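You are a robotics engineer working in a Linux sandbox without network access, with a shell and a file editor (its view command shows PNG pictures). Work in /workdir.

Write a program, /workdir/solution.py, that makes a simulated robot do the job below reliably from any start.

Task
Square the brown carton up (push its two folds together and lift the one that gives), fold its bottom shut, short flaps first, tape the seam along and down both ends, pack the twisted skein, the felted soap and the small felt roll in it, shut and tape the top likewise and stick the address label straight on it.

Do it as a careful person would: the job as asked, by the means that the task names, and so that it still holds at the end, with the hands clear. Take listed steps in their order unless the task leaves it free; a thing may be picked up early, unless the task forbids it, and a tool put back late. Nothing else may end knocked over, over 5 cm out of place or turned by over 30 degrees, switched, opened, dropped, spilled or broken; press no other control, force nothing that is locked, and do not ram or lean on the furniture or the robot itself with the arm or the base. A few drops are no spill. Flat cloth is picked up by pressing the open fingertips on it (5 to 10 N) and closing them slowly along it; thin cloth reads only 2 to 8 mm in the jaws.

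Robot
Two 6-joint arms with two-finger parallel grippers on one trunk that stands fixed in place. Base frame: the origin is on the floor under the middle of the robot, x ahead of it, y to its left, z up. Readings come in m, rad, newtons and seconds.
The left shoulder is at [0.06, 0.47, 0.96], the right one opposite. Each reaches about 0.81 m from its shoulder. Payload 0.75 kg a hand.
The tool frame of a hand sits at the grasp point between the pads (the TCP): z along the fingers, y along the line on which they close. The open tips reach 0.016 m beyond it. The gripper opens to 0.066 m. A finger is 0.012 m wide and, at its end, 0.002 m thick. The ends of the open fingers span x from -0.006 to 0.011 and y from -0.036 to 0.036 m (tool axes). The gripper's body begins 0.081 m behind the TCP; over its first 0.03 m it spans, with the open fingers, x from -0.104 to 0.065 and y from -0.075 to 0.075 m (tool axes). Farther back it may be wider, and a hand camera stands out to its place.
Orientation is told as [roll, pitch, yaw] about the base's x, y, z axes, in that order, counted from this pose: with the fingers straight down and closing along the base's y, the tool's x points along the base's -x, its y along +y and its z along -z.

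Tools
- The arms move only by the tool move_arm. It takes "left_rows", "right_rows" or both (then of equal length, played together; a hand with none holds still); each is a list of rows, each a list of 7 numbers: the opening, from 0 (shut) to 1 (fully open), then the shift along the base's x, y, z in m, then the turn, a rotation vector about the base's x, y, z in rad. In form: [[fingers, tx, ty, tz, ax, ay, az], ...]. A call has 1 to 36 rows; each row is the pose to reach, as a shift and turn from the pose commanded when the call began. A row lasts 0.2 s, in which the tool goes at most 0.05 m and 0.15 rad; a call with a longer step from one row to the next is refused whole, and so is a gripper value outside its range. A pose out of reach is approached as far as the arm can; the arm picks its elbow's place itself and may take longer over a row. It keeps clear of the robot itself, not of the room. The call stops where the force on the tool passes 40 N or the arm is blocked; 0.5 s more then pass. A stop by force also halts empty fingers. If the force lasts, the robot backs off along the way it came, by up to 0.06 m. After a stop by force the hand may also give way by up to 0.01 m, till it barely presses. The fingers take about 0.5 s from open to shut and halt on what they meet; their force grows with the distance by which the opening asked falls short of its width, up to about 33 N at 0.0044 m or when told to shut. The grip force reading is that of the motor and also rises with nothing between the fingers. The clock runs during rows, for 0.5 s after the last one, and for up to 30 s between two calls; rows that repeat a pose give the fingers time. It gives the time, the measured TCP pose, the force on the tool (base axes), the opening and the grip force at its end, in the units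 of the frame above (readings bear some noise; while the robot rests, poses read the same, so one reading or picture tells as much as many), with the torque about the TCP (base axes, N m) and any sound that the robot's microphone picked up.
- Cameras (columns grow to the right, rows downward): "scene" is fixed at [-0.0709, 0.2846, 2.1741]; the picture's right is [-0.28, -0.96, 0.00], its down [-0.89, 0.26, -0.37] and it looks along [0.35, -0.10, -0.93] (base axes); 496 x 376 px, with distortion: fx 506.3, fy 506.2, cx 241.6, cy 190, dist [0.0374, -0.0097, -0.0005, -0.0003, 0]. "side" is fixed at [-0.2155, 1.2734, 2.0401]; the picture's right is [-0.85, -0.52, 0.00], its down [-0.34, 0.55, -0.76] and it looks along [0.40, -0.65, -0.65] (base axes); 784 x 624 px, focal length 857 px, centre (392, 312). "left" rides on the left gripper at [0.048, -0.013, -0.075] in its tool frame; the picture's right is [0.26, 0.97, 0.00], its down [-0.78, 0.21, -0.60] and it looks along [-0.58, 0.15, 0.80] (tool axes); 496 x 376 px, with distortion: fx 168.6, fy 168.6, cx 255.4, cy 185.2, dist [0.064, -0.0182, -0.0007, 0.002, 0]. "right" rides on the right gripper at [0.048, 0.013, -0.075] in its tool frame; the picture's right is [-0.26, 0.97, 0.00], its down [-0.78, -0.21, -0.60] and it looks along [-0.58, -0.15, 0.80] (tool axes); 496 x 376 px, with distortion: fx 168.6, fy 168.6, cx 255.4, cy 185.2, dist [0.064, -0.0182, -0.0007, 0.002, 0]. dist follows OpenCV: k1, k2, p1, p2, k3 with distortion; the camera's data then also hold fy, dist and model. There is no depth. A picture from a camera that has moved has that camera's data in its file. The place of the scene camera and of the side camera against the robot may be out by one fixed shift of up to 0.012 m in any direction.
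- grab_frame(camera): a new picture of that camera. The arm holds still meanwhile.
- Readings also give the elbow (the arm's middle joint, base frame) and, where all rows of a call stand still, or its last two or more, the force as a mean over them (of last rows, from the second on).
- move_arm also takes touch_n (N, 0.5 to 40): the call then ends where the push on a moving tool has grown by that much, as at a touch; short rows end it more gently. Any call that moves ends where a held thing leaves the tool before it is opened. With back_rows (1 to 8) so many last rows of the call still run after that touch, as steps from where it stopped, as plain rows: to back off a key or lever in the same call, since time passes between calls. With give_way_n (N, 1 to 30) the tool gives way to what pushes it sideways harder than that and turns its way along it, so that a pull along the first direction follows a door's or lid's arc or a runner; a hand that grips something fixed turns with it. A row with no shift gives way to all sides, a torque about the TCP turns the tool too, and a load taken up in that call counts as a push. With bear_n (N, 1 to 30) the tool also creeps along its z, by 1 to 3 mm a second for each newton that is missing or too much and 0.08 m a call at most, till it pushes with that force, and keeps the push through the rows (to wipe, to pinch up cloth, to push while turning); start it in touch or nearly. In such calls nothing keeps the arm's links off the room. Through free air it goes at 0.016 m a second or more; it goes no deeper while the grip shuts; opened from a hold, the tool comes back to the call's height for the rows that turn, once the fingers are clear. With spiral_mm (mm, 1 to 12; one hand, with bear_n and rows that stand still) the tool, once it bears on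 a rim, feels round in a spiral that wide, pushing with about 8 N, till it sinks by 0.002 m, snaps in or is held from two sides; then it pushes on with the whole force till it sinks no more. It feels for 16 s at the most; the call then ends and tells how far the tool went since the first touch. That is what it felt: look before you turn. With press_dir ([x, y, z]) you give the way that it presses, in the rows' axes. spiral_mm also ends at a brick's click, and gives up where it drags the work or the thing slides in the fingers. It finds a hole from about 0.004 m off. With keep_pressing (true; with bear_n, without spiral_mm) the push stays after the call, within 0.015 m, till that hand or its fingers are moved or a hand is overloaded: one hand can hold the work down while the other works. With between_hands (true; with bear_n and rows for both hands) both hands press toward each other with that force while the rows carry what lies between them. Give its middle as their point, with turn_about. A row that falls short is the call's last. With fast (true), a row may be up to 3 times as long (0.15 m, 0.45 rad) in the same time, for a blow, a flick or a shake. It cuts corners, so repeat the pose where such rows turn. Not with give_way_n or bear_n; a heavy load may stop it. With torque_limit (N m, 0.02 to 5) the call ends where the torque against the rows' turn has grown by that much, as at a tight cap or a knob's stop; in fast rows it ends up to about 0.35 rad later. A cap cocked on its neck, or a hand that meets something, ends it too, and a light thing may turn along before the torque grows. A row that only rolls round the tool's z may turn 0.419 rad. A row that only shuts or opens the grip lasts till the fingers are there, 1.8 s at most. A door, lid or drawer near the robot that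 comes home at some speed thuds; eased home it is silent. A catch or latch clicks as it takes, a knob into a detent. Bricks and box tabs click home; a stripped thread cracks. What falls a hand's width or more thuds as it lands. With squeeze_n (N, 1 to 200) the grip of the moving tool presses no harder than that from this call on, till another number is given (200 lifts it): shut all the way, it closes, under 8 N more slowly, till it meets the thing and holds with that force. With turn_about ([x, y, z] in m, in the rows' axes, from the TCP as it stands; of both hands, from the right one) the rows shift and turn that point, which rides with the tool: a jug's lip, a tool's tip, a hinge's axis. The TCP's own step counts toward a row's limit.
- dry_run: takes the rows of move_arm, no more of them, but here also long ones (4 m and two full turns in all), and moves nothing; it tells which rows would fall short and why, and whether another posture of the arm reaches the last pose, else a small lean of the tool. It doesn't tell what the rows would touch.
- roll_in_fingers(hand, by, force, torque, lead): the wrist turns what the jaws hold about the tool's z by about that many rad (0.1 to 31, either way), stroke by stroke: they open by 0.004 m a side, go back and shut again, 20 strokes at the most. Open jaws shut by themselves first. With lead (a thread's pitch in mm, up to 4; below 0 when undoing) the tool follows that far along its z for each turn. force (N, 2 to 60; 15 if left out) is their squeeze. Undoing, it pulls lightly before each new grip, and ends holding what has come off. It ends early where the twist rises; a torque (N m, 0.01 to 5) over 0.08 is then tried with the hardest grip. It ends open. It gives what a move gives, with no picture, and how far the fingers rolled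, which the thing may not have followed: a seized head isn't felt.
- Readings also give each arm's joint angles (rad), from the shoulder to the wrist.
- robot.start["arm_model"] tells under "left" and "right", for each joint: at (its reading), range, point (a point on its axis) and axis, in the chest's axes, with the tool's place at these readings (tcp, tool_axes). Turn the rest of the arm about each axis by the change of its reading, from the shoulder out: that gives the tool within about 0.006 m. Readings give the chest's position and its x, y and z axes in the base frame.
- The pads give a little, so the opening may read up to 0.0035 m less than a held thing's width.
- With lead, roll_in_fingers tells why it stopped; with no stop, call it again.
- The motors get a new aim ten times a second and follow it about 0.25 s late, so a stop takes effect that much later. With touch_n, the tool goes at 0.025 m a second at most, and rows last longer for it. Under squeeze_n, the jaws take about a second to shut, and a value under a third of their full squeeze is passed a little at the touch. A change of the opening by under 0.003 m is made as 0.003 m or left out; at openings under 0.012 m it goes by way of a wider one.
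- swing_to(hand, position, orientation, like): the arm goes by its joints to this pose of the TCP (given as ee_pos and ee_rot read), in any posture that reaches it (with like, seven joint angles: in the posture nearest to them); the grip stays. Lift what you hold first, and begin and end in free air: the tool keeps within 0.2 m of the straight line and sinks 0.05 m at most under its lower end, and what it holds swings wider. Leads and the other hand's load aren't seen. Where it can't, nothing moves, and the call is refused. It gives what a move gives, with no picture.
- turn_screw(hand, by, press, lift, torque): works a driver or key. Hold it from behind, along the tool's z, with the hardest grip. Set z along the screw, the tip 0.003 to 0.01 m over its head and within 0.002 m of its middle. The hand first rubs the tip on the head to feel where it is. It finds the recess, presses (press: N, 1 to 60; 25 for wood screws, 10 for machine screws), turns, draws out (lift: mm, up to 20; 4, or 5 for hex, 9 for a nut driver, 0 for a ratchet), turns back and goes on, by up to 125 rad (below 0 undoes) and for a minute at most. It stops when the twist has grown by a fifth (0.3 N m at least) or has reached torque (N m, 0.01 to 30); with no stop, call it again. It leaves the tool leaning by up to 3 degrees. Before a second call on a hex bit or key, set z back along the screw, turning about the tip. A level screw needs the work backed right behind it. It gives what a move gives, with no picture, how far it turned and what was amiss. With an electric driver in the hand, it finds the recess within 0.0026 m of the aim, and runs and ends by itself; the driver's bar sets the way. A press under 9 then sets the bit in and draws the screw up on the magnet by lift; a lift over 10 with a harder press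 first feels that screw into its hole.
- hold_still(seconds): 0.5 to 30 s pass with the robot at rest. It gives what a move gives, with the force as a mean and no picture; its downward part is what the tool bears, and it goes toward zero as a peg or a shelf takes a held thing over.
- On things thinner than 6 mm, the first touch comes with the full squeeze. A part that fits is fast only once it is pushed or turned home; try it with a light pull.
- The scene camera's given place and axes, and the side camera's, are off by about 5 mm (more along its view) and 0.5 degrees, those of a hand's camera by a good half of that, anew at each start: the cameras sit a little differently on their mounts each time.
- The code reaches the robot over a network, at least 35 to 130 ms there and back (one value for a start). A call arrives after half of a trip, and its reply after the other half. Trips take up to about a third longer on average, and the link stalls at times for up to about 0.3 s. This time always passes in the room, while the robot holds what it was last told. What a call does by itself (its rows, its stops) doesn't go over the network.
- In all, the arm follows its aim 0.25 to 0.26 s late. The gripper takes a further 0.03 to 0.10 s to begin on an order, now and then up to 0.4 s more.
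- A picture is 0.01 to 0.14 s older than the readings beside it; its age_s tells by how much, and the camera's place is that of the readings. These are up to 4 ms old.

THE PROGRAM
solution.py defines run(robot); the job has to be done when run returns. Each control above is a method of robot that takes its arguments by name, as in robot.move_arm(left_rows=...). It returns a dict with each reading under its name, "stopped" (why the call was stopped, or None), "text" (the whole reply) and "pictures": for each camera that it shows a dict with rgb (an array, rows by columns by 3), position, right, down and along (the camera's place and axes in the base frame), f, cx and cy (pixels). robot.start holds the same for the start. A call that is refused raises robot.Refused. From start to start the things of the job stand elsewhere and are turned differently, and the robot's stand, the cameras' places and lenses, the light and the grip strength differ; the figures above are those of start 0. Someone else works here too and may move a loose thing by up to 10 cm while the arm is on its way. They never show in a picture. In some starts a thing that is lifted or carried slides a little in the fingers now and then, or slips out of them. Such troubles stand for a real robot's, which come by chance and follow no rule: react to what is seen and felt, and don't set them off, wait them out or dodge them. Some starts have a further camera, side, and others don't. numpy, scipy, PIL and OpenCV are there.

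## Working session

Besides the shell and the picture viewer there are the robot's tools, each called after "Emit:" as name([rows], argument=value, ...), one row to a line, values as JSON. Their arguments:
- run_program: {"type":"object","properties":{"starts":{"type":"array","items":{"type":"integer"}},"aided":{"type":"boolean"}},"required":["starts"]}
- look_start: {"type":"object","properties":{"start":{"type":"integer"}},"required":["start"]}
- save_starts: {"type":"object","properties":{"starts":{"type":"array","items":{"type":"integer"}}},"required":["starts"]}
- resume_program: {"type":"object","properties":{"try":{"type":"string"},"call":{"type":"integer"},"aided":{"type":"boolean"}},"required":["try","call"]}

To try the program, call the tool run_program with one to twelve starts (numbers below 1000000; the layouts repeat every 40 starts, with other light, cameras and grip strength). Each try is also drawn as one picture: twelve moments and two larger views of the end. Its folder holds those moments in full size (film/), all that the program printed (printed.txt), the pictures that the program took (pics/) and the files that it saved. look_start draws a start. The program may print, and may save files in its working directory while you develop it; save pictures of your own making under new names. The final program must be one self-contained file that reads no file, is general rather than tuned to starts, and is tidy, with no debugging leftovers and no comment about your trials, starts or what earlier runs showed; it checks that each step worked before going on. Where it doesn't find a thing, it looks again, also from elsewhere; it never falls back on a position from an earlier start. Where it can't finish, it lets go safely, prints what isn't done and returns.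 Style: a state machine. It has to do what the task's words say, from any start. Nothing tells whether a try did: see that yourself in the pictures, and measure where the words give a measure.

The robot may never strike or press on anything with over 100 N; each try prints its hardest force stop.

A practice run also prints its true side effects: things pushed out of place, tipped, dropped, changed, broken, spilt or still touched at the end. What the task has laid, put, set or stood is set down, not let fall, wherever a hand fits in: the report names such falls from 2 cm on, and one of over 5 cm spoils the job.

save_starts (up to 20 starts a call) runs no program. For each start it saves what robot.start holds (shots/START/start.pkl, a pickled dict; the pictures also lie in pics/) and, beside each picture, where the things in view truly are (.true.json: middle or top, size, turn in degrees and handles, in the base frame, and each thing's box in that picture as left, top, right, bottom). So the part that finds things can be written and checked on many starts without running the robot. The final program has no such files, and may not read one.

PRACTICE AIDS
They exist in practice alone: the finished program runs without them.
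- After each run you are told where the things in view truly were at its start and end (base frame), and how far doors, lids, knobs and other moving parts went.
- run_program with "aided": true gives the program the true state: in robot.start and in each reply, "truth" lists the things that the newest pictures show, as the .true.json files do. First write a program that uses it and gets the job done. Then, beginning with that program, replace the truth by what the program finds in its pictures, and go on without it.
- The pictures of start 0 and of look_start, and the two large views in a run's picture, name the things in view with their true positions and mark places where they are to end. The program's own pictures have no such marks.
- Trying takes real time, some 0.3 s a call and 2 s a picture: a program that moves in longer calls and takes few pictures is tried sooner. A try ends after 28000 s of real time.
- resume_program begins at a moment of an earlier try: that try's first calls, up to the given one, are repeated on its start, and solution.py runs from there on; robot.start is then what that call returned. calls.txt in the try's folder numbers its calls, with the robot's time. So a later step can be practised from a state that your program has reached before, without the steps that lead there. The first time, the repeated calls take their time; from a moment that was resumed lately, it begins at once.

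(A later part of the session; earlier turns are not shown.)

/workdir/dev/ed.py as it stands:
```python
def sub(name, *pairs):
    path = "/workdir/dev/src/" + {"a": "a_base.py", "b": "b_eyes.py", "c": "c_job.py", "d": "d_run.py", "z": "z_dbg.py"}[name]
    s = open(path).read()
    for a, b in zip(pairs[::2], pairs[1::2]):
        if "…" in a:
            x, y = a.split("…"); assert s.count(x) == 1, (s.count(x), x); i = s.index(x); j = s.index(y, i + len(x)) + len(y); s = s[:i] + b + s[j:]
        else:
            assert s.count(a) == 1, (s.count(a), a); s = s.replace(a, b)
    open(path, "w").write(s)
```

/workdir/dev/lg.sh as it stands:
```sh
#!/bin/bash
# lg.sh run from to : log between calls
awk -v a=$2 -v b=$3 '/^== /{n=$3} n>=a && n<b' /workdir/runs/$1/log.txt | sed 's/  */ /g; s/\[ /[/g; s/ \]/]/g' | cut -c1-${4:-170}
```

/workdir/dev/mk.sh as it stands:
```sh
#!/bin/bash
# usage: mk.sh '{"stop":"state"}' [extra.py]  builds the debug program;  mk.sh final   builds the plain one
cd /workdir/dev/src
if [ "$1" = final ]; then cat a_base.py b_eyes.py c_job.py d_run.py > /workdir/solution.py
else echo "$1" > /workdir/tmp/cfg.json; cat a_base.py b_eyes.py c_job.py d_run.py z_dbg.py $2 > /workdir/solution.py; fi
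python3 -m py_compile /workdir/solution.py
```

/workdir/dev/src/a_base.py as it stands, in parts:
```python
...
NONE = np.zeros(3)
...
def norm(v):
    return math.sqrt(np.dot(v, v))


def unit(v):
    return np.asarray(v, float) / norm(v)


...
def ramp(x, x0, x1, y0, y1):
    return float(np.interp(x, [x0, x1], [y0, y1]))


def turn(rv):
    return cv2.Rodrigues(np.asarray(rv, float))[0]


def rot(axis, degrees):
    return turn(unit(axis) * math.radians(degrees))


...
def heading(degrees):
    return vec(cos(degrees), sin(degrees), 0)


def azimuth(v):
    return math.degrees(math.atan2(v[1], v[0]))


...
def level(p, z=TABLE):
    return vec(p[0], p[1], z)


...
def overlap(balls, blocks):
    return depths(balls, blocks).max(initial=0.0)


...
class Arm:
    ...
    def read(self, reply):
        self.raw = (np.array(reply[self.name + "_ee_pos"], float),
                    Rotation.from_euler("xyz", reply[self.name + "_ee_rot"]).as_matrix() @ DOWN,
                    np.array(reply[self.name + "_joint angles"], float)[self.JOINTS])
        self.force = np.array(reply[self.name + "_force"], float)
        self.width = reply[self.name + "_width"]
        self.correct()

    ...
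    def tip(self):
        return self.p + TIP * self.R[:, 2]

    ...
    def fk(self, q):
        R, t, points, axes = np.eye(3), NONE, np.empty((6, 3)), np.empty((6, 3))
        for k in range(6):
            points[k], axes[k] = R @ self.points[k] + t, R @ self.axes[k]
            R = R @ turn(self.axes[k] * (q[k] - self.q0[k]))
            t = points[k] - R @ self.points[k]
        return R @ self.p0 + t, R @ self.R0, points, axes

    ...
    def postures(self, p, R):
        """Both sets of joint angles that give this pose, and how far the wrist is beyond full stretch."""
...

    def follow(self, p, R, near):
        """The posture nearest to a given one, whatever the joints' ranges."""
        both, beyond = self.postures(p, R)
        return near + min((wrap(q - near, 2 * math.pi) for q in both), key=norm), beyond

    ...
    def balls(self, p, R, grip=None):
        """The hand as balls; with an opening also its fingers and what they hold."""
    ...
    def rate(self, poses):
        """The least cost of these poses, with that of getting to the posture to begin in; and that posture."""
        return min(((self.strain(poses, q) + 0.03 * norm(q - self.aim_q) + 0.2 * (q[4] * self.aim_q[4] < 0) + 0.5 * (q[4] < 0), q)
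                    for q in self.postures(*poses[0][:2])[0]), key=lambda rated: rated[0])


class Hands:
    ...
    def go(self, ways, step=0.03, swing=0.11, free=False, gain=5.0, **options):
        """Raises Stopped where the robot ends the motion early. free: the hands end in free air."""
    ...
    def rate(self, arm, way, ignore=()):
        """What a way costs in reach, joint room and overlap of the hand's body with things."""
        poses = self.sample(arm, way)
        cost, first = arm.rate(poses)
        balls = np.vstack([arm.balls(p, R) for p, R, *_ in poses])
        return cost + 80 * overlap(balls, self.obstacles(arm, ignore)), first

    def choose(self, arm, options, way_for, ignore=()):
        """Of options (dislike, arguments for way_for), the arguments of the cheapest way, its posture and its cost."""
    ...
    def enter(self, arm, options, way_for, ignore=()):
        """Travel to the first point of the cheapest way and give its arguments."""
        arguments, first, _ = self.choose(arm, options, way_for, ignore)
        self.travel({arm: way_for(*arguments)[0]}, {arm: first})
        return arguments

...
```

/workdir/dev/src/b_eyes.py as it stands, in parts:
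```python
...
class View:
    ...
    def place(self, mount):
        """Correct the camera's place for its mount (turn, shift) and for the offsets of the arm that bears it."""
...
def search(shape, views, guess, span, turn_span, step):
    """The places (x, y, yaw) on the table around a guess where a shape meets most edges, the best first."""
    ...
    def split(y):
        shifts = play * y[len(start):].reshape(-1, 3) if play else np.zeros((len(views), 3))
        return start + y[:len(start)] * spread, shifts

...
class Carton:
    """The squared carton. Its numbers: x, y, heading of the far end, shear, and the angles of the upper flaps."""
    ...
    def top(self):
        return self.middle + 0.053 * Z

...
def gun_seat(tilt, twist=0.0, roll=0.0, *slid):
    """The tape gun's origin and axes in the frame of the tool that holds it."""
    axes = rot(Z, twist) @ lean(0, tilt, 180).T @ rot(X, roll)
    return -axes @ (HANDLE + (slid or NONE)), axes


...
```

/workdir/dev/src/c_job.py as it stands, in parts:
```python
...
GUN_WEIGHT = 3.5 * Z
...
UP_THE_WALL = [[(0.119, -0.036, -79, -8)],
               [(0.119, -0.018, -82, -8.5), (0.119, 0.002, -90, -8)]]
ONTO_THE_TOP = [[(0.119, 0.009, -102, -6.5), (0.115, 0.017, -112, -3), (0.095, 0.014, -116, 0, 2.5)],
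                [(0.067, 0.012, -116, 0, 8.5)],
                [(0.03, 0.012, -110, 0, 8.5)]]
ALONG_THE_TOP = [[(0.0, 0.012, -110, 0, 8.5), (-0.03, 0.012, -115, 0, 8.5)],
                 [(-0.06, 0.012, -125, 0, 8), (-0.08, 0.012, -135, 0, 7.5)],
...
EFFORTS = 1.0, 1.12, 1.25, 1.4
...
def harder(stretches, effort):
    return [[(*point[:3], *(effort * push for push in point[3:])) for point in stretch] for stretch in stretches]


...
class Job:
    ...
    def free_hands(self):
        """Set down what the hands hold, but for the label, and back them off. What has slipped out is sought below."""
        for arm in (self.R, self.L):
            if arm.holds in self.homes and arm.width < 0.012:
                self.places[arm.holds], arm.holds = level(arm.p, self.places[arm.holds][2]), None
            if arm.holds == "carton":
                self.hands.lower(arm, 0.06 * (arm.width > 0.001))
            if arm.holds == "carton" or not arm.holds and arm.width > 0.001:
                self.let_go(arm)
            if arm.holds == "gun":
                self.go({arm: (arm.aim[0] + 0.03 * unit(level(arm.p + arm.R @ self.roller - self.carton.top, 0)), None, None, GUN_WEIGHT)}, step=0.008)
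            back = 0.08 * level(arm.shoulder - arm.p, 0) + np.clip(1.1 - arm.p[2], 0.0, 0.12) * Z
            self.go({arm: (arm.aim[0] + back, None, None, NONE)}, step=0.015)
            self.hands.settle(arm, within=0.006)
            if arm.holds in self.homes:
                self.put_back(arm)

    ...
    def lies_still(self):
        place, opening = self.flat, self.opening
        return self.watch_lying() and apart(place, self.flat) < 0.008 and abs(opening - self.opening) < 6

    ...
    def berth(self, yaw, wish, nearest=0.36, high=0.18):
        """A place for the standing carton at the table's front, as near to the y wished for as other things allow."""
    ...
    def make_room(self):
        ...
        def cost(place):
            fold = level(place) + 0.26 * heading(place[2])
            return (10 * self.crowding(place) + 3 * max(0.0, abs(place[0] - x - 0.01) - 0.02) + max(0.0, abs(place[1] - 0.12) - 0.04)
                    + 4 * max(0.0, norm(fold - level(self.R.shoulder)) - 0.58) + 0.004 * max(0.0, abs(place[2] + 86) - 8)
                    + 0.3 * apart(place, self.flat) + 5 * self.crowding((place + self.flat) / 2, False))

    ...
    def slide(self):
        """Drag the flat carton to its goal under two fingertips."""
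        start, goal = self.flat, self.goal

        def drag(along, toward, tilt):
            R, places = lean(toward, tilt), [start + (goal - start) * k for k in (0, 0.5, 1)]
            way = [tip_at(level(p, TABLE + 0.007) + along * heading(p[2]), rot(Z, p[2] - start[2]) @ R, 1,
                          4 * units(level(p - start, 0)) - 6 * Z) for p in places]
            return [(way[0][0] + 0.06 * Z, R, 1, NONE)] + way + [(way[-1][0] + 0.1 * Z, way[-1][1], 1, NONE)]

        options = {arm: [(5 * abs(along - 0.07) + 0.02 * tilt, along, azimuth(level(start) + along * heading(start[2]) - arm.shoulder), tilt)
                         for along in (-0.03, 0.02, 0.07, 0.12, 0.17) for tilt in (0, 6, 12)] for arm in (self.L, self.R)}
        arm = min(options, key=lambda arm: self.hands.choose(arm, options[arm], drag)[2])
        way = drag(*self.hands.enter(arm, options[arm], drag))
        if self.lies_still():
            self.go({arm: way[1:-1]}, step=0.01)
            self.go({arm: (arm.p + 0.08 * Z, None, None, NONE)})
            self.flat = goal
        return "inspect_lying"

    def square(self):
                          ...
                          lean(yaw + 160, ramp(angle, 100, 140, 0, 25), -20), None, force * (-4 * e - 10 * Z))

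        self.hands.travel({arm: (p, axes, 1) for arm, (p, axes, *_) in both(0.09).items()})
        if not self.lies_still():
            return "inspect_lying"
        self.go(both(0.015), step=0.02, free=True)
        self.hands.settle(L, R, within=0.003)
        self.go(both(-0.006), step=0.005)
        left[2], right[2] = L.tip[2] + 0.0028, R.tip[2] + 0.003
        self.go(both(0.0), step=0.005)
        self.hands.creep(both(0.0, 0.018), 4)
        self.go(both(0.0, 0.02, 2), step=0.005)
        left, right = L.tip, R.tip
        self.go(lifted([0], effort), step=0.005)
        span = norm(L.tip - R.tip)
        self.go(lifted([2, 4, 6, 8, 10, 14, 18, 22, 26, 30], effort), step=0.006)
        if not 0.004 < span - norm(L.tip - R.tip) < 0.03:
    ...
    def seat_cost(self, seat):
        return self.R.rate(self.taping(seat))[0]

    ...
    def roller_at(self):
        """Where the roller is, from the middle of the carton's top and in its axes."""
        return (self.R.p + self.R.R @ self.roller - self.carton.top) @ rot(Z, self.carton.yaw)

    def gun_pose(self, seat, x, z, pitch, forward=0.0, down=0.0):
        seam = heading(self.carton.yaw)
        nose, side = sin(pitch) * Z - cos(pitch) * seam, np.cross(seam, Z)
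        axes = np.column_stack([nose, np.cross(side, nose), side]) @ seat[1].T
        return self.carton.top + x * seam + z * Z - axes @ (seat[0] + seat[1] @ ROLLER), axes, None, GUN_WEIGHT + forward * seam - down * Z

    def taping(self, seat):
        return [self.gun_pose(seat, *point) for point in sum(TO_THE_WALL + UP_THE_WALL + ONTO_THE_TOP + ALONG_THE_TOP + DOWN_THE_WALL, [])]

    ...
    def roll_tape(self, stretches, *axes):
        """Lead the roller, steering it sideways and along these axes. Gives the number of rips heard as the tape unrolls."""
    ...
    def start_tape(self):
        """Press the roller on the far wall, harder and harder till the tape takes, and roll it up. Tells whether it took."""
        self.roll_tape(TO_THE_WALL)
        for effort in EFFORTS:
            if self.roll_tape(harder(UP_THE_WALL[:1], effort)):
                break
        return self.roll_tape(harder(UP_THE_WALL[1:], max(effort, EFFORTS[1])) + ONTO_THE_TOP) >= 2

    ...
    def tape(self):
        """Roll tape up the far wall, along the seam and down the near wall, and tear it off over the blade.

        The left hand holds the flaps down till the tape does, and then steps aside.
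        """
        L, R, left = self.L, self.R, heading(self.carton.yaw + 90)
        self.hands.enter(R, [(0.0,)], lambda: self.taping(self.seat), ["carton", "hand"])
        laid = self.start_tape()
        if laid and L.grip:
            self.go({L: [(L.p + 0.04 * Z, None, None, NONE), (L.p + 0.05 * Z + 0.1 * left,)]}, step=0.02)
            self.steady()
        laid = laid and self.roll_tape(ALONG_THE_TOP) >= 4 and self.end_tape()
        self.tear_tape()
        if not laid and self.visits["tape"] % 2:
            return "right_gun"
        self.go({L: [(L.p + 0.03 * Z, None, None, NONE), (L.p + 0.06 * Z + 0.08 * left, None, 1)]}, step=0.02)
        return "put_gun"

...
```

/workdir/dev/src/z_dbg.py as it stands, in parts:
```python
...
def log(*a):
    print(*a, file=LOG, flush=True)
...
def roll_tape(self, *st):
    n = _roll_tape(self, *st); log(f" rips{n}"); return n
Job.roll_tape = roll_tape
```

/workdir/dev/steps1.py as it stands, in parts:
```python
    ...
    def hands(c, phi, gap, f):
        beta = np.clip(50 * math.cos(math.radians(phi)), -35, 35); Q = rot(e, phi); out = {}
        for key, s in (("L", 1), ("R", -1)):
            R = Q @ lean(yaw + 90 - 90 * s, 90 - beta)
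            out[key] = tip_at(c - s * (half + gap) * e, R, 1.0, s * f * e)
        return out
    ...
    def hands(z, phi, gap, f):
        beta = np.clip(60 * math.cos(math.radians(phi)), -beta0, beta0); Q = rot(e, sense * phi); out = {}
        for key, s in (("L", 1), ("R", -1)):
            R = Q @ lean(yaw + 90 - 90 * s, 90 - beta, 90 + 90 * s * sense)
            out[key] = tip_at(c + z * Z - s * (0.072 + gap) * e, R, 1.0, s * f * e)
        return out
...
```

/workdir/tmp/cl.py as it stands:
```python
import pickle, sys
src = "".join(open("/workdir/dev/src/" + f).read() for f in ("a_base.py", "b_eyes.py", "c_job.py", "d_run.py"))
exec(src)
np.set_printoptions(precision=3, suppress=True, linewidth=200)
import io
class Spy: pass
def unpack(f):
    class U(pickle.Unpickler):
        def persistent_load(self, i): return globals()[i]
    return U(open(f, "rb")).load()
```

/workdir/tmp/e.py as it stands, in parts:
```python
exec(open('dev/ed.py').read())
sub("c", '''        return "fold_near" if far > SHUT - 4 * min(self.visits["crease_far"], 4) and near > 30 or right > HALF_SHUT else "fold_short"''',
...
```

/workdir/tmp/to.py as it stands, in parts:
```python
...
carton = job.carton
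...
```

```bash
cd /workdir; cat > tmp/be.py <<'E'
exec(open('/workdir/tmp/cl.py').read())
state, job = unpack("runs/140_start84/state418.pkl")
R = job.R
def ev(pose, x, y, yaw, tilt):
    job.carton = Carton(pose, x, y, yaw)
    way = job.taping(gun_seat(tilt)); q = R.rate(way)[1]; Q = []
    for p, A, *_ in way:
        q, b = R.follow(p, A, q); Q.append((b, q[4], overlap(R.balls(p, A), job.solid["stand"] + job.solid["shoulders"])))
    Q = np.array(Q)
    return Q[2:5, 0].max(), Q[-8:, 0].max(), np.abs(Q[:, 1]).min(), Q[:, 2].max()
if __name__ == "__main__":
    for a in (("upright", 0.394, 0.072, -21, 36), ("upright", 0.39, 0.073, -24, 36), ("upright", 0.425, 0.005, -26, 42), ("upright", 0.425, 0.005, -26, 36), ("bottom up", 0.42, 0.05, -24, 24), ("bottom up", 0.41, 0, -26, 39)):
        print(a, np.round(ev(*a), 3))
    for x, y in ((0.36, 0.073), (0.385, 0.073), (0.42, 0.0), (0.42, 0.05)):
        for tilt in (32, 38):
            print(x, y, tilt, " | ".join("{}: {:.0f} {:.0f} {:.0f} {:.0f}".format(yaw, *(np.array(ev("upright", x, y, yaw, tilt)) * (1000, 1000, 100, 1000))) for yaw in (-22, -28, -34, -40)))
E
python3 tmp/be.py
```

```text
('upright', 0.394, 0.072, -21, 36) [-0.01  -0.045  0.37   0.   ]
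('upright', 0.39, 0.073, -24, 36) [-0.026 -0.02   0.389  0.   ]
('upright', 0.425, 0.005, -26, 42) [-0.022 -0.058  0.465  0.   ]
('upright', 0.425, 0.005, -26, 36) [-0.039 -0.078  0.299  0.   ]
('bottom up', 0.42, 0.05, -24, 24) [-0.024 -0.08   0.236  0.   ]
('bottom up', 0.41, 0, -26, 39) [-0.022 -0.064  0.578  0.   ]
0.36 0.073 32 -22: -51 -41 25 0 | -28: -78 3 30 0 | -34: -102 46 31 0 | -40: -119 87 29 0
0.36 0.073 38 -22: -35 -22 42 0 | -28: -61 23 47 0 | -34: -85 66 48 0 | -40: -101 108 44 0
0.385 0.073 32 -22: -31 -47 26 0 | -28: -58 -2 31 0 | -34: -83 41 33 0 | -40: -102 83 33 0
0.385 0.073 38 -22: -16 -28 43 0 | -28: -42 17 49 0 | -34: -66 61 51 0 | -40: -85 104 49 0
0.42 0.0 32 -22: -37 -125 17 0 | -28: -64 -80 19 0 | -34: -91 -36 24 0 | -40: -116 7 27 0
0.42 0.0 38 -22: -22 -106 32 0 | -28: -49 -61 35 0 | -34: -75 -16 41 0 | -40: -99 27 44 0
0.42 0.05 32 -22: -14 -76 24 0 | -28: -41 -31 27 0 | -34: -68 14 32 0 | -40: -92 57 33 0
0.42 0.05 38 -22: 1 -57 41 0 | -28: -26 -11 45 0 | -34: -51 33 50 0 | -40: -75 77 51 0
```

```bash
cd /workdir; python3 - <<'E'
exec(open('dev/ed.py').read())
sub("c",
"""                [(0.067, 0.012, -116, 0, 8.5)],
                [(0.03, 0.012, -110, 0, 8.5)]]
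ALONG_THE_TOP = [[(0.0,""", """                [(0.067, 0.012, -116, 0, 8)]]
OVER_THE_EDGE = [[(0.085, 0.028, -116), (0.07, 0.028, -116), (0.07, 0.012, -116, 0, 8.5)]]
ALONG_THE_TOP = [[(0.03, 0.012, -110, 0, 8.5)],
                 [(0.0,""",
"""        return self.roll_tape(harder(UP_THE_WALL[1:], max(effort, EFFORTS[1])) + ONTO_THE_TOP) >= 2""",
"""        rips = self.roll_tape(harder(UP_THE_WALL[1:], max(effort, EFFORTS[1])) + ONTO_THE_TOP)
        caught = bool(self.roller_at[0] > 0.085)
        return rips + self.roll_tape(OVER_THE_EDGE * caught + ALONG_THE_TOP[:1]) >= 2 and self.roller_at[0] < 0.07""",
"""and roll it up. Tells whether it took.""", """and roll it onto the top. Tells whether that worked.""",
"self.roll_tape(ALONG_THE_TOP) >= 4", "self.roll_tape(ALONG_THE_TOP[1:]) >= 4",
"""        yaw, wish = ramp(self.front, 0.29, 0.37, -24, -31), …(y - wish))""",
"""        place = self.berth(-27, ramp(self.front, 0.29, 0.37, 0.015, -0.01), 0.385 if self.carton.pose == "upright" else 0.36)
        return level(place, azimuth(place - self.R.shoulder) - 84)""",
"""        axes = np.column_stack([nose, np.cross(side, nose), side]) @ seat[1].T
""", """        axes = rot(Z, -np.sign(x) * ramp(abs(x), 0.08, 0.119, 0, 4)) @ np.column_stack([nose, np.cross(side, nose), side]) @ seat[1].T
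""",
"""    def gun_pose(self, seat, x, z, pitch, forward=0.0, down=0.0):
""", """    def gun_pose(self, seat, x, z, pitch, forward=0.0, down=0.0):
        \"\"\"The way point for a point of the roller's way. At the walls the gun is turned against the arm's yielding.\"\"\"
""",
"""        return self.R.rate(self.taping(seat))[0]""", """        way = self.taping(seat)
        return self.R.rate(way)[0] + 40 * max(0.0, self.R.postures(*way[1][:2])[1] + 0.04)""",
"""                self.go({arm: (arm.aim[0] + 0.03 * unit(level(arm.p + arm.R @ self.roller - self.carton.top, 0)), None, None, GUN_WEIGHT)}, step=0.008)
""", """                self.go({arm: (arm.aim[0] + 0.025 * unit(level(arm.p + arm.R @ self.roller - self.carton.top, 0)), None, None, GUN_WEIGHT)}, step=0.008)
                self.go({arm: [arm.eased(max(arm.aim_q[2], elbow)) for elbow in (0.75, 0.85, 0.95)]}, swing=0.05)
""")
sub("a", '''    def follow(self, p, R, near):''', '''    def eased(self, elbow):
        """The pose with this angle of the elbow and the shoulder as it is, in which the fingers still point at their aim."""
        (p, R), wrist = self.aim, self.fk(np.r_[self.aim_q[:2], elbow, self.aim_q[3:]])[2][4] + self.shift
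        return wrist + self.hand * unit(p - wrist), turn(np.cross(R[:, 2], unit(p - wrist))) @ R

    def follow(self, p, R, near):''')
sub("z", 'log(f" rips{n}")', 'log(f" rips{n} at {(self.roller_at * 1000).round().astype(int)}")')
E
python3 tmp/be.py | tail -8; dev/lg.sh 140_start79 43 125 150 | grep "flat\|square:\|choose\|==\|FAR" | sed 's/ F\[[^]]*\] w[0-9.]*//g' | awk '/== square/{n=0} /square:/{n++; if (n<=4) next} 1' | cut -c1-130
```

```text
0.36 0.073 32 -22: -62 -64 27 0 | -28: -87 -19 33 0 | -34: -106 24 32 0 | -40: -121 66 23 0
0.36 0.073 38 -22: -46 -45 44 0 | -28: -70 0 50 0 | -34: -88 44 49 0 | -40: -104 86 37 0
0.385 0.073 32 -22: -42 -69 26 0 | -28: -68 -25 34 0 | -34: -89 19 35 0 | -40: -105 62 28 0
0.385 0.073 38 -22: -26 -51 44 0 | -28: -51 -5 51 0 | -34: -72 39 53 0 | -40: -88 82 42 0
0.42 0.0 32 -22: -49 -148 17 0 | -28: -76 -103 20 0 | -34: -101 -58 27 0 | -40: -124 -15 28 0
0.42 0.0 38 -22: -34 -129 32 0 | -28: -60 -84 37 0 | -34: -84 -39 44 0 | -40: -106 5 45 0
0.42 0.05 32 -22: -26 -98 24 0 | -28: -52 -53 29 0 | -34: -77 -9 35 0 | -40: -96 35 34 0
0.42 0.05 38 -22: -10 -80 41 0 | -28: -36 -34 46 0 | -34: -60 11 53 0 | -40: -78 55 50 0
== make_room 43
== slide 43
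 choose left [0.02, -51.048, 6.0] [0.9 0.8 1.1 -0. 1.1 0.] 0.42
 choose right [0.07, 50.592, 12.0] [0.9 0.9 1. -0. 1.1 0.] 0.52
 choose left [0.02, -51.048, 6.0] [0.9 0.8 1.1 -0. 1.1 0.] 0.42
 flat [0.401 0.051 -56.717] 0.75 ([0.406, 0.053, 0.742], -56.0)
 flat [0.399 0.05 -57.422] 0.74 ([0.406, 0.053, 0.742], -56.0)
== inspect_lying 49
 flat [0.396 0.071 -63.371] 0.65 ([0.397, 0.073, 0.742], -59.0)
 flat [0.392 0.073 -58.715] 0.80 ([0.397, 0.073, 0.742], -59.0)
== make_room 53
== clear 53
 choose left [0.0, 4.0] [0.6 -0. 2.3 -0.1 0.9 2.] 0.07
 choose left [0.31, 0.311, 25.0] [0.6 0.1 2.3 -0.1 0.7 1.1] 0.17
 choose left [] [0.6 0.1 2.3 -0.1 0.7 1.1] 0.07
== make_room 65
== square 65
 flat [0.394 0.072 -58.934] 0.84 ([0.397, 0.073, 0.742], -59.0)
 flat [0.395 0.071 -58.958] 0.84 ([0.397, 0.073, 0.742], -59.0)
 [78 123s square:1508] l [0.338 0.165 0.741] e[1 0 1] r1 r [0.514 -0.14 0.74] e[-2 -1 0] r1
 [79 127s square:1510] l [0.34 0.165 0.74] e[2 0 -1] r0 r [0.514 -0.131 0.813] e[8 -8 3] r1
 [80 129s square:1512] l [0.338 0.167 0.741] e[1 1 0] r1 r [0.515 -0.138 0.756] e[0 2 7] r0
 [81 132s square:1513] l [0.317 0.202 0.829] e[0 1 -2] r0 r [0.536 -0.171 0.847] e[0 0 1] r0
== inspect_lying 81
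 flat [0.387 0.08 -59.134] 0.79 ([0.392, 0.081, 0.742], -59.0)
 flat [0.388 0.078 -59.226] 0.80 ([0.392, 0.081, 0.742], -59.0)
== make_room 85
== square 85
 flat [0.388 0.079 -59.284] 0.83 ([0.392, 0.081, 0.742], -59.0)
 flat [0.389 0.078 -59.334] 0.83 ([0.392, 0.081, 0.742], -59.0)
 [98 156s square:1508] l [0.334 0.171 0.741] e[0 0 0] r1 r [0.507 -0.137 0.739] e[-2 -1 1] r1
 [99 160s square:1510] l [0.334 0.169 0.74] e[1 -1 -1] r0 r [0.507 -0.128 0.815] e[7 -9 6] r1
 [100 162s square:1512] l [0.334 0.172 0.741] e[0 2 0] r0 r [0.507 -0.134 0.756] e[-2 2 7] r0
 [101 164s square:1513] l [0.313 0.206 0.829] e[0 0 -1] r0 r [0.527 -0.167 0.848] e[0 1 2] r1
== inspect_lying 101
 flat [0.384 0.085 -60.812] 0.77 ([0.387, 0.085, 0.742], -59.0)
 flat [0.382 0.084 -60.545] 0.79 ([0.387, 0.085, 0.742], -59.0)
== make_room 105
== square 105
 flat [0.383 0.084 -59.838] 0.83 ([0.387, 0.085, 0.742], -59.0)
 flat [0.384 0.083 -59.79] 0.81 ([0.387, 0.085, 0.742], -59.0)
 [118 187s square:1508] l [0.331 0.177 0.742] e[1 -1 1] r0 r [0.504 -0.13 0.743] e[1 0 1] r0
 [119 191s square:1510] l [0.331 0.175 0.74] e[2 -2 -1] r0 r [0.493 -0.107 0.823] e[-1 6 10] r1
 FAR left hand row 4 (row 4: the arm can't take that pose from this posture; short by 0.005 m and 0.035 rad)
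 [120 192s square:1516] l [0.336 0.164 0.742] e[0 0 0] r0 r [0.486 -0.095 0.85] e[0 0 0] r0
 ^ raised in square:1516
== recover 120
```

```bash
cd /workdir; cat > dev/sqstat.py <<'E'
import glob, re, sys, numpy as np
for d in sorted(sum((glob.glob(f"/workdir/runs/{r}_start*") for r in sys.argv[1:]), [])):
    for part in open(d + "/log.txt").read().split("== ")[1:]:
        if not part.startswith("square"): continue
        L = [[np.array(v.split(), float) for v in re.findall(r"\[([-\d. ]+)\]", l)] for l in part.split("\n") if re.search(r"square:\d+\] l.* r \[", l)]
        if len(L) < 6: continue
        yaw = re.findall(r"flat \[ *\S+ +\S+ +([-\d.]+)", part)[-1]
        z = lambda i, k: f"{(L[i][k][2] - 0.74) * 1000:.0f}"
        sp = lambda i: np.linalg.norm(L[i][0] - L[i][3]) * 1000
        print(d.split("/")[-1].replace("start", ""), f"{float(yaw):.0f} L", z(1, 0), z(4, 0), "R", z(1, 3), z(2, 3), z(3, 3), z(4, 3), f"span {sp(4):.0f} d{sp(4) - sp(5):.0f}")
E
python3 dev/sqstat.py 132 137 138 140 | paste - - -
```

```text
132_25 -82 L -3 1 R -2 -1 2 3 span 352 d11	132_30 -81 L -3 2 R -1 -1 2 3 span 354 d14	132_32 -95 L -4 1 R -2 -2 2 2 span 348 d13
132_34 -90 L -4 -1 R -1 -1 2 3 span 350 d12	132_35 -92 L -2 1 R 0 1 4 3 span 352 d12	132_36 -90 L -2 0 R 0 5 3 3 span 352 d11
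137_38 -112 L -2 1 R -2 -1 2 3 span 351 d13	137_40 -83 L -2 3 R 2 2 6 3 span 347 d-0	137_40 -84 L -3 2 R 2 2 4 2 span 347 d-0
137_40 -85 L -2 2 R 2 2 5 5 span 348 d11	137_41 -96 L -4 0 R 0 0 4 5 span 351 d13	137_42 -82 L -3 1 R -1 -1 2 2 span 353 d12
137_43 -95 L -5 -1 R -3 -3 1 1 span 353 d12	137_53 -74 L -3 1 R 1 1 4 6 span 355 d11	138_56 -82 L -6 -2 R -1 -1 2 1 span 354 d11
138_81 -90 L -3 0 R 0 0 4 4 span 352 d11	138_82 -82 L -2 1 R -1 -1 2 2 span 353 d12	138_83 -95 L -5 0 R -1 -1 3 4 span 353 d12
140_79 -59 L -3 1 R -2 -2 0 0 span 352 d1	140_79 -59 L -2 1 R -2 -2 -1 -1 span 353 d1	140_79 -60 L -2 2 R -2 -2 3 3 span 352 d17Traceback (most recent call last):
  File "/workdir/dev/sqstat.py", line 7, in <module>
    yaw = re.findall(r"flat \[ *\S+ +\S+ +([-\d.]+)", part)[-1]
          ~~~~~~~~~~~~~~~~~~~~~~~~~~~~~~~~~~~~~~~~~~~~~~~~~^^^^
IndexError: list index out of range
```

```bash
cd /workdir; python3 - <<'E'
exec(open('dev/ed.py').read())
sub("c",
"left[2], right[2] = L.tip[2] + 0.0028, R.tip[2] + 0.003", "left[2], right[2] = L.tip[2] + 0.0028, R.tip[2] + 0.005",
"""            fold = level(place) + 0.26 * heading(place[2])
""", """            left, right = (level(place) + along * heading(place[2]) for along in (-0.12, 0.26))
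""",
"""norm(fold - level(self.R.shoulder)) - 0.58) + 0.004 * max(0.0, abs(place[2] + 86) - 8)
""", """norm(right - level(self.R.shoulder)) - 0.58) + 0.004 * max(0.0, abs(place[2] + 86) - 8)
                    + 0.05 * max(0.0, place[2] + 25 - azimuth(left - self.L.shoulder))
""",
"""Drag the flat carton to its goal under two fingertips.""", """Drag the flat carton to its goal under the fingertips; to turn it takes both hands.""",
"""        options = {arm: [(5 * abs(along - 0.07)…self.go({arm: (arm.p + 0.08 * Z, None, None, NONE)})""",
"""        def options(arm, *alongs):
            return {arm: [(5 * abs(along - 0.07) + 0.02 * tilt, along, azimuth(level(start) + along * heading(start[2]) - arm.shoulder), tilt)
                          for along in alongs or (-0.03, 0.02, 0.07, 0.12, 0.17) for tilt in (0, 6, 12)]}

        def cost(team):
            return sum(self.hands.choose(arm, team[arm], drag)[2] for arm in team) + 0.2 * abs(goal[2] - start[2]) * (len(team) == 1)

        team = min(options(self.L), options(self.R), {**options(self.L, -0.06), **options(self.R, 0.2)}, key=cost)
        ways = {arm: drag(*self.hands.enter(arm, team[arm], drag)) for arm in team}
        if self.lies_still():
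            self.go({arm: way[1:-1] for arm, way in ways.items()}, step=0.01)
            self.go({arm: (arm.p + 0.08 * Z, None, None, NONE) for arm in team})""")
E
sed -i 's/yaw = re.findall(\(.*\))\[-1\]/yaw = (re.findall(\1) or [0])[-1]/' dev/sqstat.py
dev/mk.sh '{"max":8,"lines":2,"stop":"stand_up"}'
```

```text
(no output)
```

Emit:
resume_program(try="140_start79", call=31, aided=true)

```text
start 79: the program ran to its end; ended at 417 s after 138 calls; force stops 0; side effects: none; picture: runs/141_start79/film.png
truly, at the start (base frame, m): brown carton middle [0.406, 0.053, 0.742], turned -56.0 degrees; twisted skein middle [0.296, 0.317, 0.758], turned -104.0 degrees; brown carton inside top [0.368, 0.028, 0.813], turned -56.0 degrees; felted soap middle [0.416, 0.236, 0.756], turned -125.0 degrees; small felt roll middle [0.421, 0.444, 0.759], turned 57.0 degrees; address label middle [0.359, -0.468, 0.815], turned -77.0 degrees; leaflet middle [0.63, 0.286, 0.887], turned -88.0 degrees; brown carton front bottom flap middle [0.334, 0.005, 0.742], turned to 0.0 degrees (shut 90.0, open 0.0); brown carton back bottom flap middle [0.411, -0.111, 0.751], turned to 0.0 degrees (shut 90.0, open 0.0); brown carton left bottom flap middle [0.317, 0.037, 0.748], turned to 0.0 degrees (shut 90.0, open 0.0); brown carton back wall middle [0.483, -0.064, 0.751], turned to 178.0 degrees (shut 90.0, open 0.0); brown carton left wall middle [0.386, 0.082, 0.748], turned to 2.0 degrees (shut 90.0, open 0.0); brown carton front top flap middle [0.477, 0.101, 0.742], turned to 0.0 degrees (shut 90.0, open 0.0); brown carton left top flap middle [0.455, 0.128, 0.748], turned to 0.0 degrees (shut 90.0, open 0.0); brown carton back top flap middle [0.555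, -0.016, 0.751], turned to 0.0 degrees (shut 90.0, open 0.0); teal tape gun middle [0.51, -0.267, 0.769], turned 10.0 degrees
truly, at the end (base frame, m): brown carton middle [0.406, 0.053, 0.742], turned -56.0 degrees; twisted skein middle [0.359, 0.308, 0.758], turned -160.0 degrees; brown carton inside top [0.368, 0.028, 0.813], turned -56.0 degrees; felted soap middle [0.416, 0.236, 0.756], turned -125.0 degrees; small felt roll middle [0.421, 0.444, 0.759], turned 57.0 degrees; address label middle [0.359, -0.468, 0.815], turned -77.0 degrees; label feeder middle [0.385, -0.462, 0.777], turned -77.0 degrees; leaflet middle [0.63, 0.286, 0.887], turned -88.0 degrees; brown carton left top flap middle [0.455, 0.128, 0.748], turned to 0.0 degrees (shut 90.0, open 0.0); brown carton left wall middle [0.386, 0.082, 0.748], turned to 2.0 degrees (shut 90.0, open 0.0); teal tape gun middle [0.51, -0.267, 0.769], turned 10.0 degrees; brown carton front top flap middle [0.477, 0.101, 0.742], turned to 0.0 degrees (shut 90.0, open 0.0); brown carton left bottom flap middle [0.317, 0.037, 0.748], turned to 0.0 degrees (shut 90.0, open 0.0); brown carton right bottom flap middle [0.433, -0.139, 0.744], turned to -0.0 degrees (shut 90.0, open 0.0); brown carton back bottom flap middle [0.411, -0.111, 0.751], turned to 0.0 degrees (shut 90.0, open 0.0); brown carton front bottom flap middle [0.334, 0.005, 0.742], turned to 0.0 degrees (shut 90.0, open 0.0)
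truly, parts that move: brown carton front bottom flap turns from 90 (shut) to 0 (open) degrees: 0 at the start, 0 to 0 on the way, 0 at the end; brown carton back bottom flap turns from 90 (shut) to 0 (open) degrees: 0 at the start, 0 to 0 on the way, 0 at the end; brown carton left bottom flap turns from 90 (shut) to 0 (open) degrees: 0 at the start, 0 to 0 on the way, 0 at the end; brown carton back wall turns from 90 (shut) to 0 (open) degrees: 178 at the start, 178 to 178 on the way, 178 at the end; brown carton left wall turns from 90 (shut) to 0 (open) degrees: 2 at the start, 2 to 2 on the way, 2 at the end; brown carton front top flap turns from 90 (shut) to 0 (open) degrees: 0 at the start, 0 to 0 on the way, 0 at the end; brown carton left top flap turns from 90 (shut) to 0 (open) degrees: 0 at the start, 0 to 0 on the way, 0 at the end; brown carton back top flap turns from 90 (shut) to 0 (open) degrees: 0 at the start, 0 to 0 on the way, 0 at the end
resumed 137_start38/state031.key clear 0.006
inspect_lying: the lying carton is not to be seen
inspect_lying: the lying carton is not to be seen
inspect_lying: the lying carton is not to be seen
inspect_lying: the lying carton is not to be seen
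inspect_lying: the lying carton is not to be seen
inspect_lying: the lying carton is not to be seen
inspect_lying: the lying carton is not to be seen
inspect_lying: the lying carton is not to be seen
clear@31 make_room@52 slide@52 inspect_lying@57 recover@65 inspect_lying@71 recover@79 inspect_lying@85 recover@93 inspect_lying@99 recover@107 inspect_lying@113 recover@121 inspect_lying@127 recover@135 inspect_lying@141 recover@149 inspect_lying@155 recover@163 inspect_lying@169 -> inspect_lying
```

Emit:
resume_program(try="140_start80", call=41, aided=true)

```text
start 80: the program ran to its end; ended at 119 s after 26 calls; force stops 0; side effects: none; picture: runs/142_start80/film.png
truly, at the start (base frame, m): brown carton middle [0.495, 0.122, 0.742], turned -85.0 degrees; twisted skein middle [0.518, 0.535, 0.758], turned 175.0 degrees; brown carton inside top [0.451, 0.119, 0.813], turned -85.0 degrees; felted soap middle [0.387, 0.399, 0.756], turned 102.0 degrees; small felt roll middle [0.475, 0.335, 0.759], turned -74.0 degrees; address label middle [0.499, -0.385, 0.815], turned -81.0 degrees; brown carton back bottom flap middle [0.421, -0.024, 0.751], turned to 0.0 degrees (shut 90.0, open 0.0); leaflet middle [0.71, 0.42, 0.887], turned -88.0 degrees; brown carton front bottom flap middle [0.409, 0.115, 0.742], turned to 0.0 degrees (shut 90.0, open 0.0); brown carton left wall middle [0.492, 0.157, 0.748], turned to 2.0 degrees (shut 90.0, open 0.0); brown carton back wall middle [0.507, -0.017, 0.751], turned to 178.0 degrees (shut 90.0, open 0.0); brown carton left bottom flap middle [0.41, 0.15, 0.748], turned to 0.0 degrees (shut 90.0, open 0.0); brown carton left top flap middle [0.574, 0.164, 0.748], turned to 0.0 degrees (shut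 90.0, open 0.0); brown carton front top flap middle [0.581, 0.13, 0.742], turned to 0.0 degrees (shut 90.0, open 0.0); teal tape gun middle [0.531, -0.195, 0.769], turned -3.0 degrees; brown carton back top flap middle [0.593, -0.01, 0.751], turned to 0.0 degrees (shut 90.0, open 0.0)
truly, at the end (base frame, m): brown carton middle [0.429, 0.09, 0.742], turned -83.0 degrees; twisted skein middle [0.518, 0.535, 0.758], turned 175.0 degrees; brown carton inside top [0.385, 0.085, 0.813], turned -83.0 degrees; felted soap middle [0.387, 0.399, 0.756], turned 102.0 degrees; small felt roll middle [0.475, 0.335, 0.759], turned -74.0 degrees; address label middle [0.499, -0.385, 0.815], turned -81.0 degrees; brown carton back bottom flap middle [0.344, 0.074, 0.885], turned to 0.0 degrees (shut 90.0, open 0.0); brown carton left bottom flap middle [0.334, 0.183, 0.814], turned to -0.0 degrees (shut 90.0, open 0.0); brown carton back wall middle [0.43, 0.085, 0.885], turned to 92.3 degrees (shut 90.0, open 0.0); brown carton left wall middle [0.416, 0.194, 0.814], turned to 87.7 degrees (shut 90.0, open 0.0); brown carton right bottom flap middle [0.361, -0.029, 0.813], turned to 0.0 degrees (shut 90.0, open 0.0); brown carton right wall middle [0.443, -0.018, 0.814], turned to 87.7 degrees (shut 90.0, open 0.0); brown carton back top flap middle [0.516, 0.096, 0.885], turned to 0.0 degrees (shut 90.0, open 0.0); brown carton left top flap middle [0.498, 0.204, 0.814], turned to -0.0 degrees (shut 90.0, open 0.0); brown carton front bottom flap middle [0.344, 0.079, 0.742], turned to 0.1 degrees (shut 90.0, open 0.0); brown carton right top flap middle [0.525, -0.008, 0.813], turned to -0.0 degrees (shut 90.0, open 0.0)
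truly, parts that move: brown carton back bottom flap turns from 90 (shut) to 0 (open) degrees: 0 at the start, 0 to 0 on the way, 0 at the end; brown carton front bottom flap turns from 90 (shut) to 0 (open) degrees: 0 at the start, 0 to 0.1 on the way, 0.1 at the end; brown carton left wall turns from 90 (shut) to 0 (open) degrees: 2 at the start, 2 to 135 on the way, 87.7 at the end; brown carton back wall turns from 90 (shut) to 0 (open) degrees: 178 at the start, 45 to 178 on the way, 92.3 at the end; brown carton left bottom flap turns from 90 (shut) to 0 (open) degrees: 0 at the start, 0 to 0 on the way, -0 at the end; brown carton left top flap turns from 90 (shut) to 0 (open) degrees: 0 at the start, 0 to 0 on the way, -0 at the end; brown carton front top flap turns from 90 (shut) to 0 (open) degrees: 0 at the start, 0 to 0.1 on the way, 0.1 at the end; brown carton back top flap turns from 90 (shut) to 0 (open) degrees: 0 at the start, 0 to 0 on the way, 0 at the end
resumed 140_start80/state041.key square 0.007
square@41 inspect_lying@63 stand_up@67 -> stand_up
```

```bash
cd /workdir; python3 dev/sqstat.py 141 142; python3 dev/sqstat.py 140 | tail -9 | paste - - -; grep "flat\|==\|choose" runs/141_start79/log.txt | cut -c1-90 | sed 's/  */ /g' | head -30
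```

```text
142_80 -83 L -3 1 R 2 5 7 7 span 351 d12
140_79 0 L -2 2 R -2 -2 1 5 span 352 d27	140_80 -83 L -3 1 R 2 3 5 4 span 350 d-1	140_80 -84 L -3 1 R 2 3 6 7 span 351 d13
140_84 -92 L -4 0 R -1 2 2 3 span 355 d11	140_85 -72 L -4 0 R -2 -2 2 1 span 353 d12	140_86 -88 L -3 2 R -1 0 3 4 span 349 d11
140_87 -71 L -2 3 R -1 -1 3 4 span 350 d13	140_88 -88 L -3 0 R 0 1 4 4 span 350 d10	140_93 -71 L -3 2 R 0 0 4 4 span 354 d13
== clear 31
 choose left [0.0, 4.0] [ 0.7 0.3 1.9 -0.1 1. 2.2] 0.05
 choose left [0.0, 4.0] [ 0.7 0. 2.3 -0.1 0.9 2.1] 0.04
 choose left [0.36, 0.3, 25.0] [ 0.5 0.2 2.1 -0.1 0.7 1. ] 0.20
 choose left [] [ 0.5 0.2 2.1 -0.1 0.7 1. ] 0.04
== make_room 52
== slide 52
 choose left [0.02, -50.073, 12.0] [ 0.9 1. 0.8 0. 1.2 -0. ] 0.92
 choose right [0.12, 47.272, 0.0] [ 0.8 0.7 1.3 0. 1.1 -0. ] 0.31
 choose left [-0.06, -42.85, 12.0] [ 0.7 0.9 1. 0. 1.1 -0. ] 1.11
 choose right [0.2, 45.094, 0.0] [ 0.8 0.5 1.7 0. 0.9 -0. ] 0.70
 choose left [-0.06, -42.85, 12.0] [ 0.7 0.9 1. 0. 1.1 -0. ] 1.11
 choose right [0.2, 45.094, 0.0] [ 0.8 0.5 1.7 0. 0.9 -0. ] 0.70
 flat [ 0.459 0.036 -124.429] 0.32 ([0.406, 0.053, 0.742], -56.0)
 flat [ 0.589 -0.003 -135.418] 0.43 ([0.406, 0.053, 0.742], -56.0)
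== inspect_lying 57
 flat [ 0.493 -0.003 -109.729] 0.33 ([0.406, 0.053, 0.742], -56.0)
 flat [ 0.591 -0.012 -145.321] 0.49 ([0.406, 0.053, 0.742], -56.0)
 flat [ 0.495 0.009 -115.322] 0.32 ([0.406, 0.053, 0.742], -56.0)
 flat [ 0.653 -0.216 -132.094] 0.46 ([0.406, 0.053, 0.742], -56.0)
== recover 65
== inspect_lying 71
 flat [ 0.492 -0.016 -110.01 ] 0.30 ([0.406, 0.053, 0.742], -56.0)
 flat [ 0.568 0.009 -131.819] 0.41 ([0.406, 0.053, 0.742], -56.0)
 flat [ 0.493 -0.001 -115.483] 0.32 ([0.406, 0.053, 0.742], -56.0)
 flat [ 0.663 -0.227 -117.987] 0.49 ([0.406, 0.053, 0.742], -56.0)
== recover 79
== inspect_lying 85
 flat [ 0.495 -0.018 -110.445] 0.30 ([0.406, 0.053, 0.742], -56.0)
 flat [ 0.59 -0.013 -145.166] 0.48 ([0.406, 0.053, 0.742], -56.0)
```

```bash
cd /workdir && ls dev dev/src && wc -l dev/src/*.py && cat dev/mk.sh && ls runs | tail -12
```

```text
dev:
ba.py
ba2.py
ba3.py
base.py
c_job_planB.py
cam.py
dbg.py
draw.py
e1.py
e10.py
e11.py
e12.py
e13.py
e14.py
e15.py
e16.py
e17.py
e18.py
e19.py
e2.py
e20.py
e21.py
e22.py
e23.py
e24.py
e25.py
e26.py
e27.py
e28.py
e29.py
e3.py
e30.py
e31.py
e32.py
e33.py
e34.py
e35.py
e36.py
e37.py
e4.py
e5.py
e6.py
e7.py
e8.py
e9.py
ed.py
edge.py
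faces.py
fitkp.py
fitkp2.py
fitlib.py
gunlib.py
held.py
lay.py
lay2.py
lf.py
lg.sh
mk.sh
mont.py
o1.py
o2.py
o3.py
o4.py
o5.py
o6.py
o7.py
o8.py
off.py
ov.py
pk.sh
plog.py
reach1.py
reach2.py
reach3.py
rp.sh
sim.py
sqstat.py
src
steps1.py
tp.sh
tq.py
tstat.py

dev/src:
a_base.py
b_eyes.py
c_job.py
d_run.py
t1.py
x1.py
x2.py
x3.py
z_dbg.py
   539 dev/src/a_base.py
   560 dev/src/b_eyes.py
  1079 dev/src/c_job.py
     6 dev/src/d_run.py
    16 dev/src/t1.py
    23 dev/src/x1.py
    17 dev/src/x2.py
     9 dev/src/x3.py
   193 dev/src/z_dbg.py
  2442 total
#!/bin/bash
# usage: mk.sh '{"stop":"state"}' [extra.py]  builds the debug program;  mk.sh final   builds the plain one
cd /workdir/dev/src
if [ "$1" = final ]; then cat a_base.py b_eyes.py c_job.py d_run.py > /workdir/solution.py
else echo "$1" > /workdir/tmp/cfg.json; cat a_base.py b_eyes.py c_job.py d_run.py z_dbg.py $2 > /workdir/solution.py; fi
python3 -m py_compile /workdir/solution.py
138_start93
139_start82
140_start79
140_start80
140_start84
140_start85
140_start86
140_start87
140_start88
140_start93
141_start79
142_start80
```

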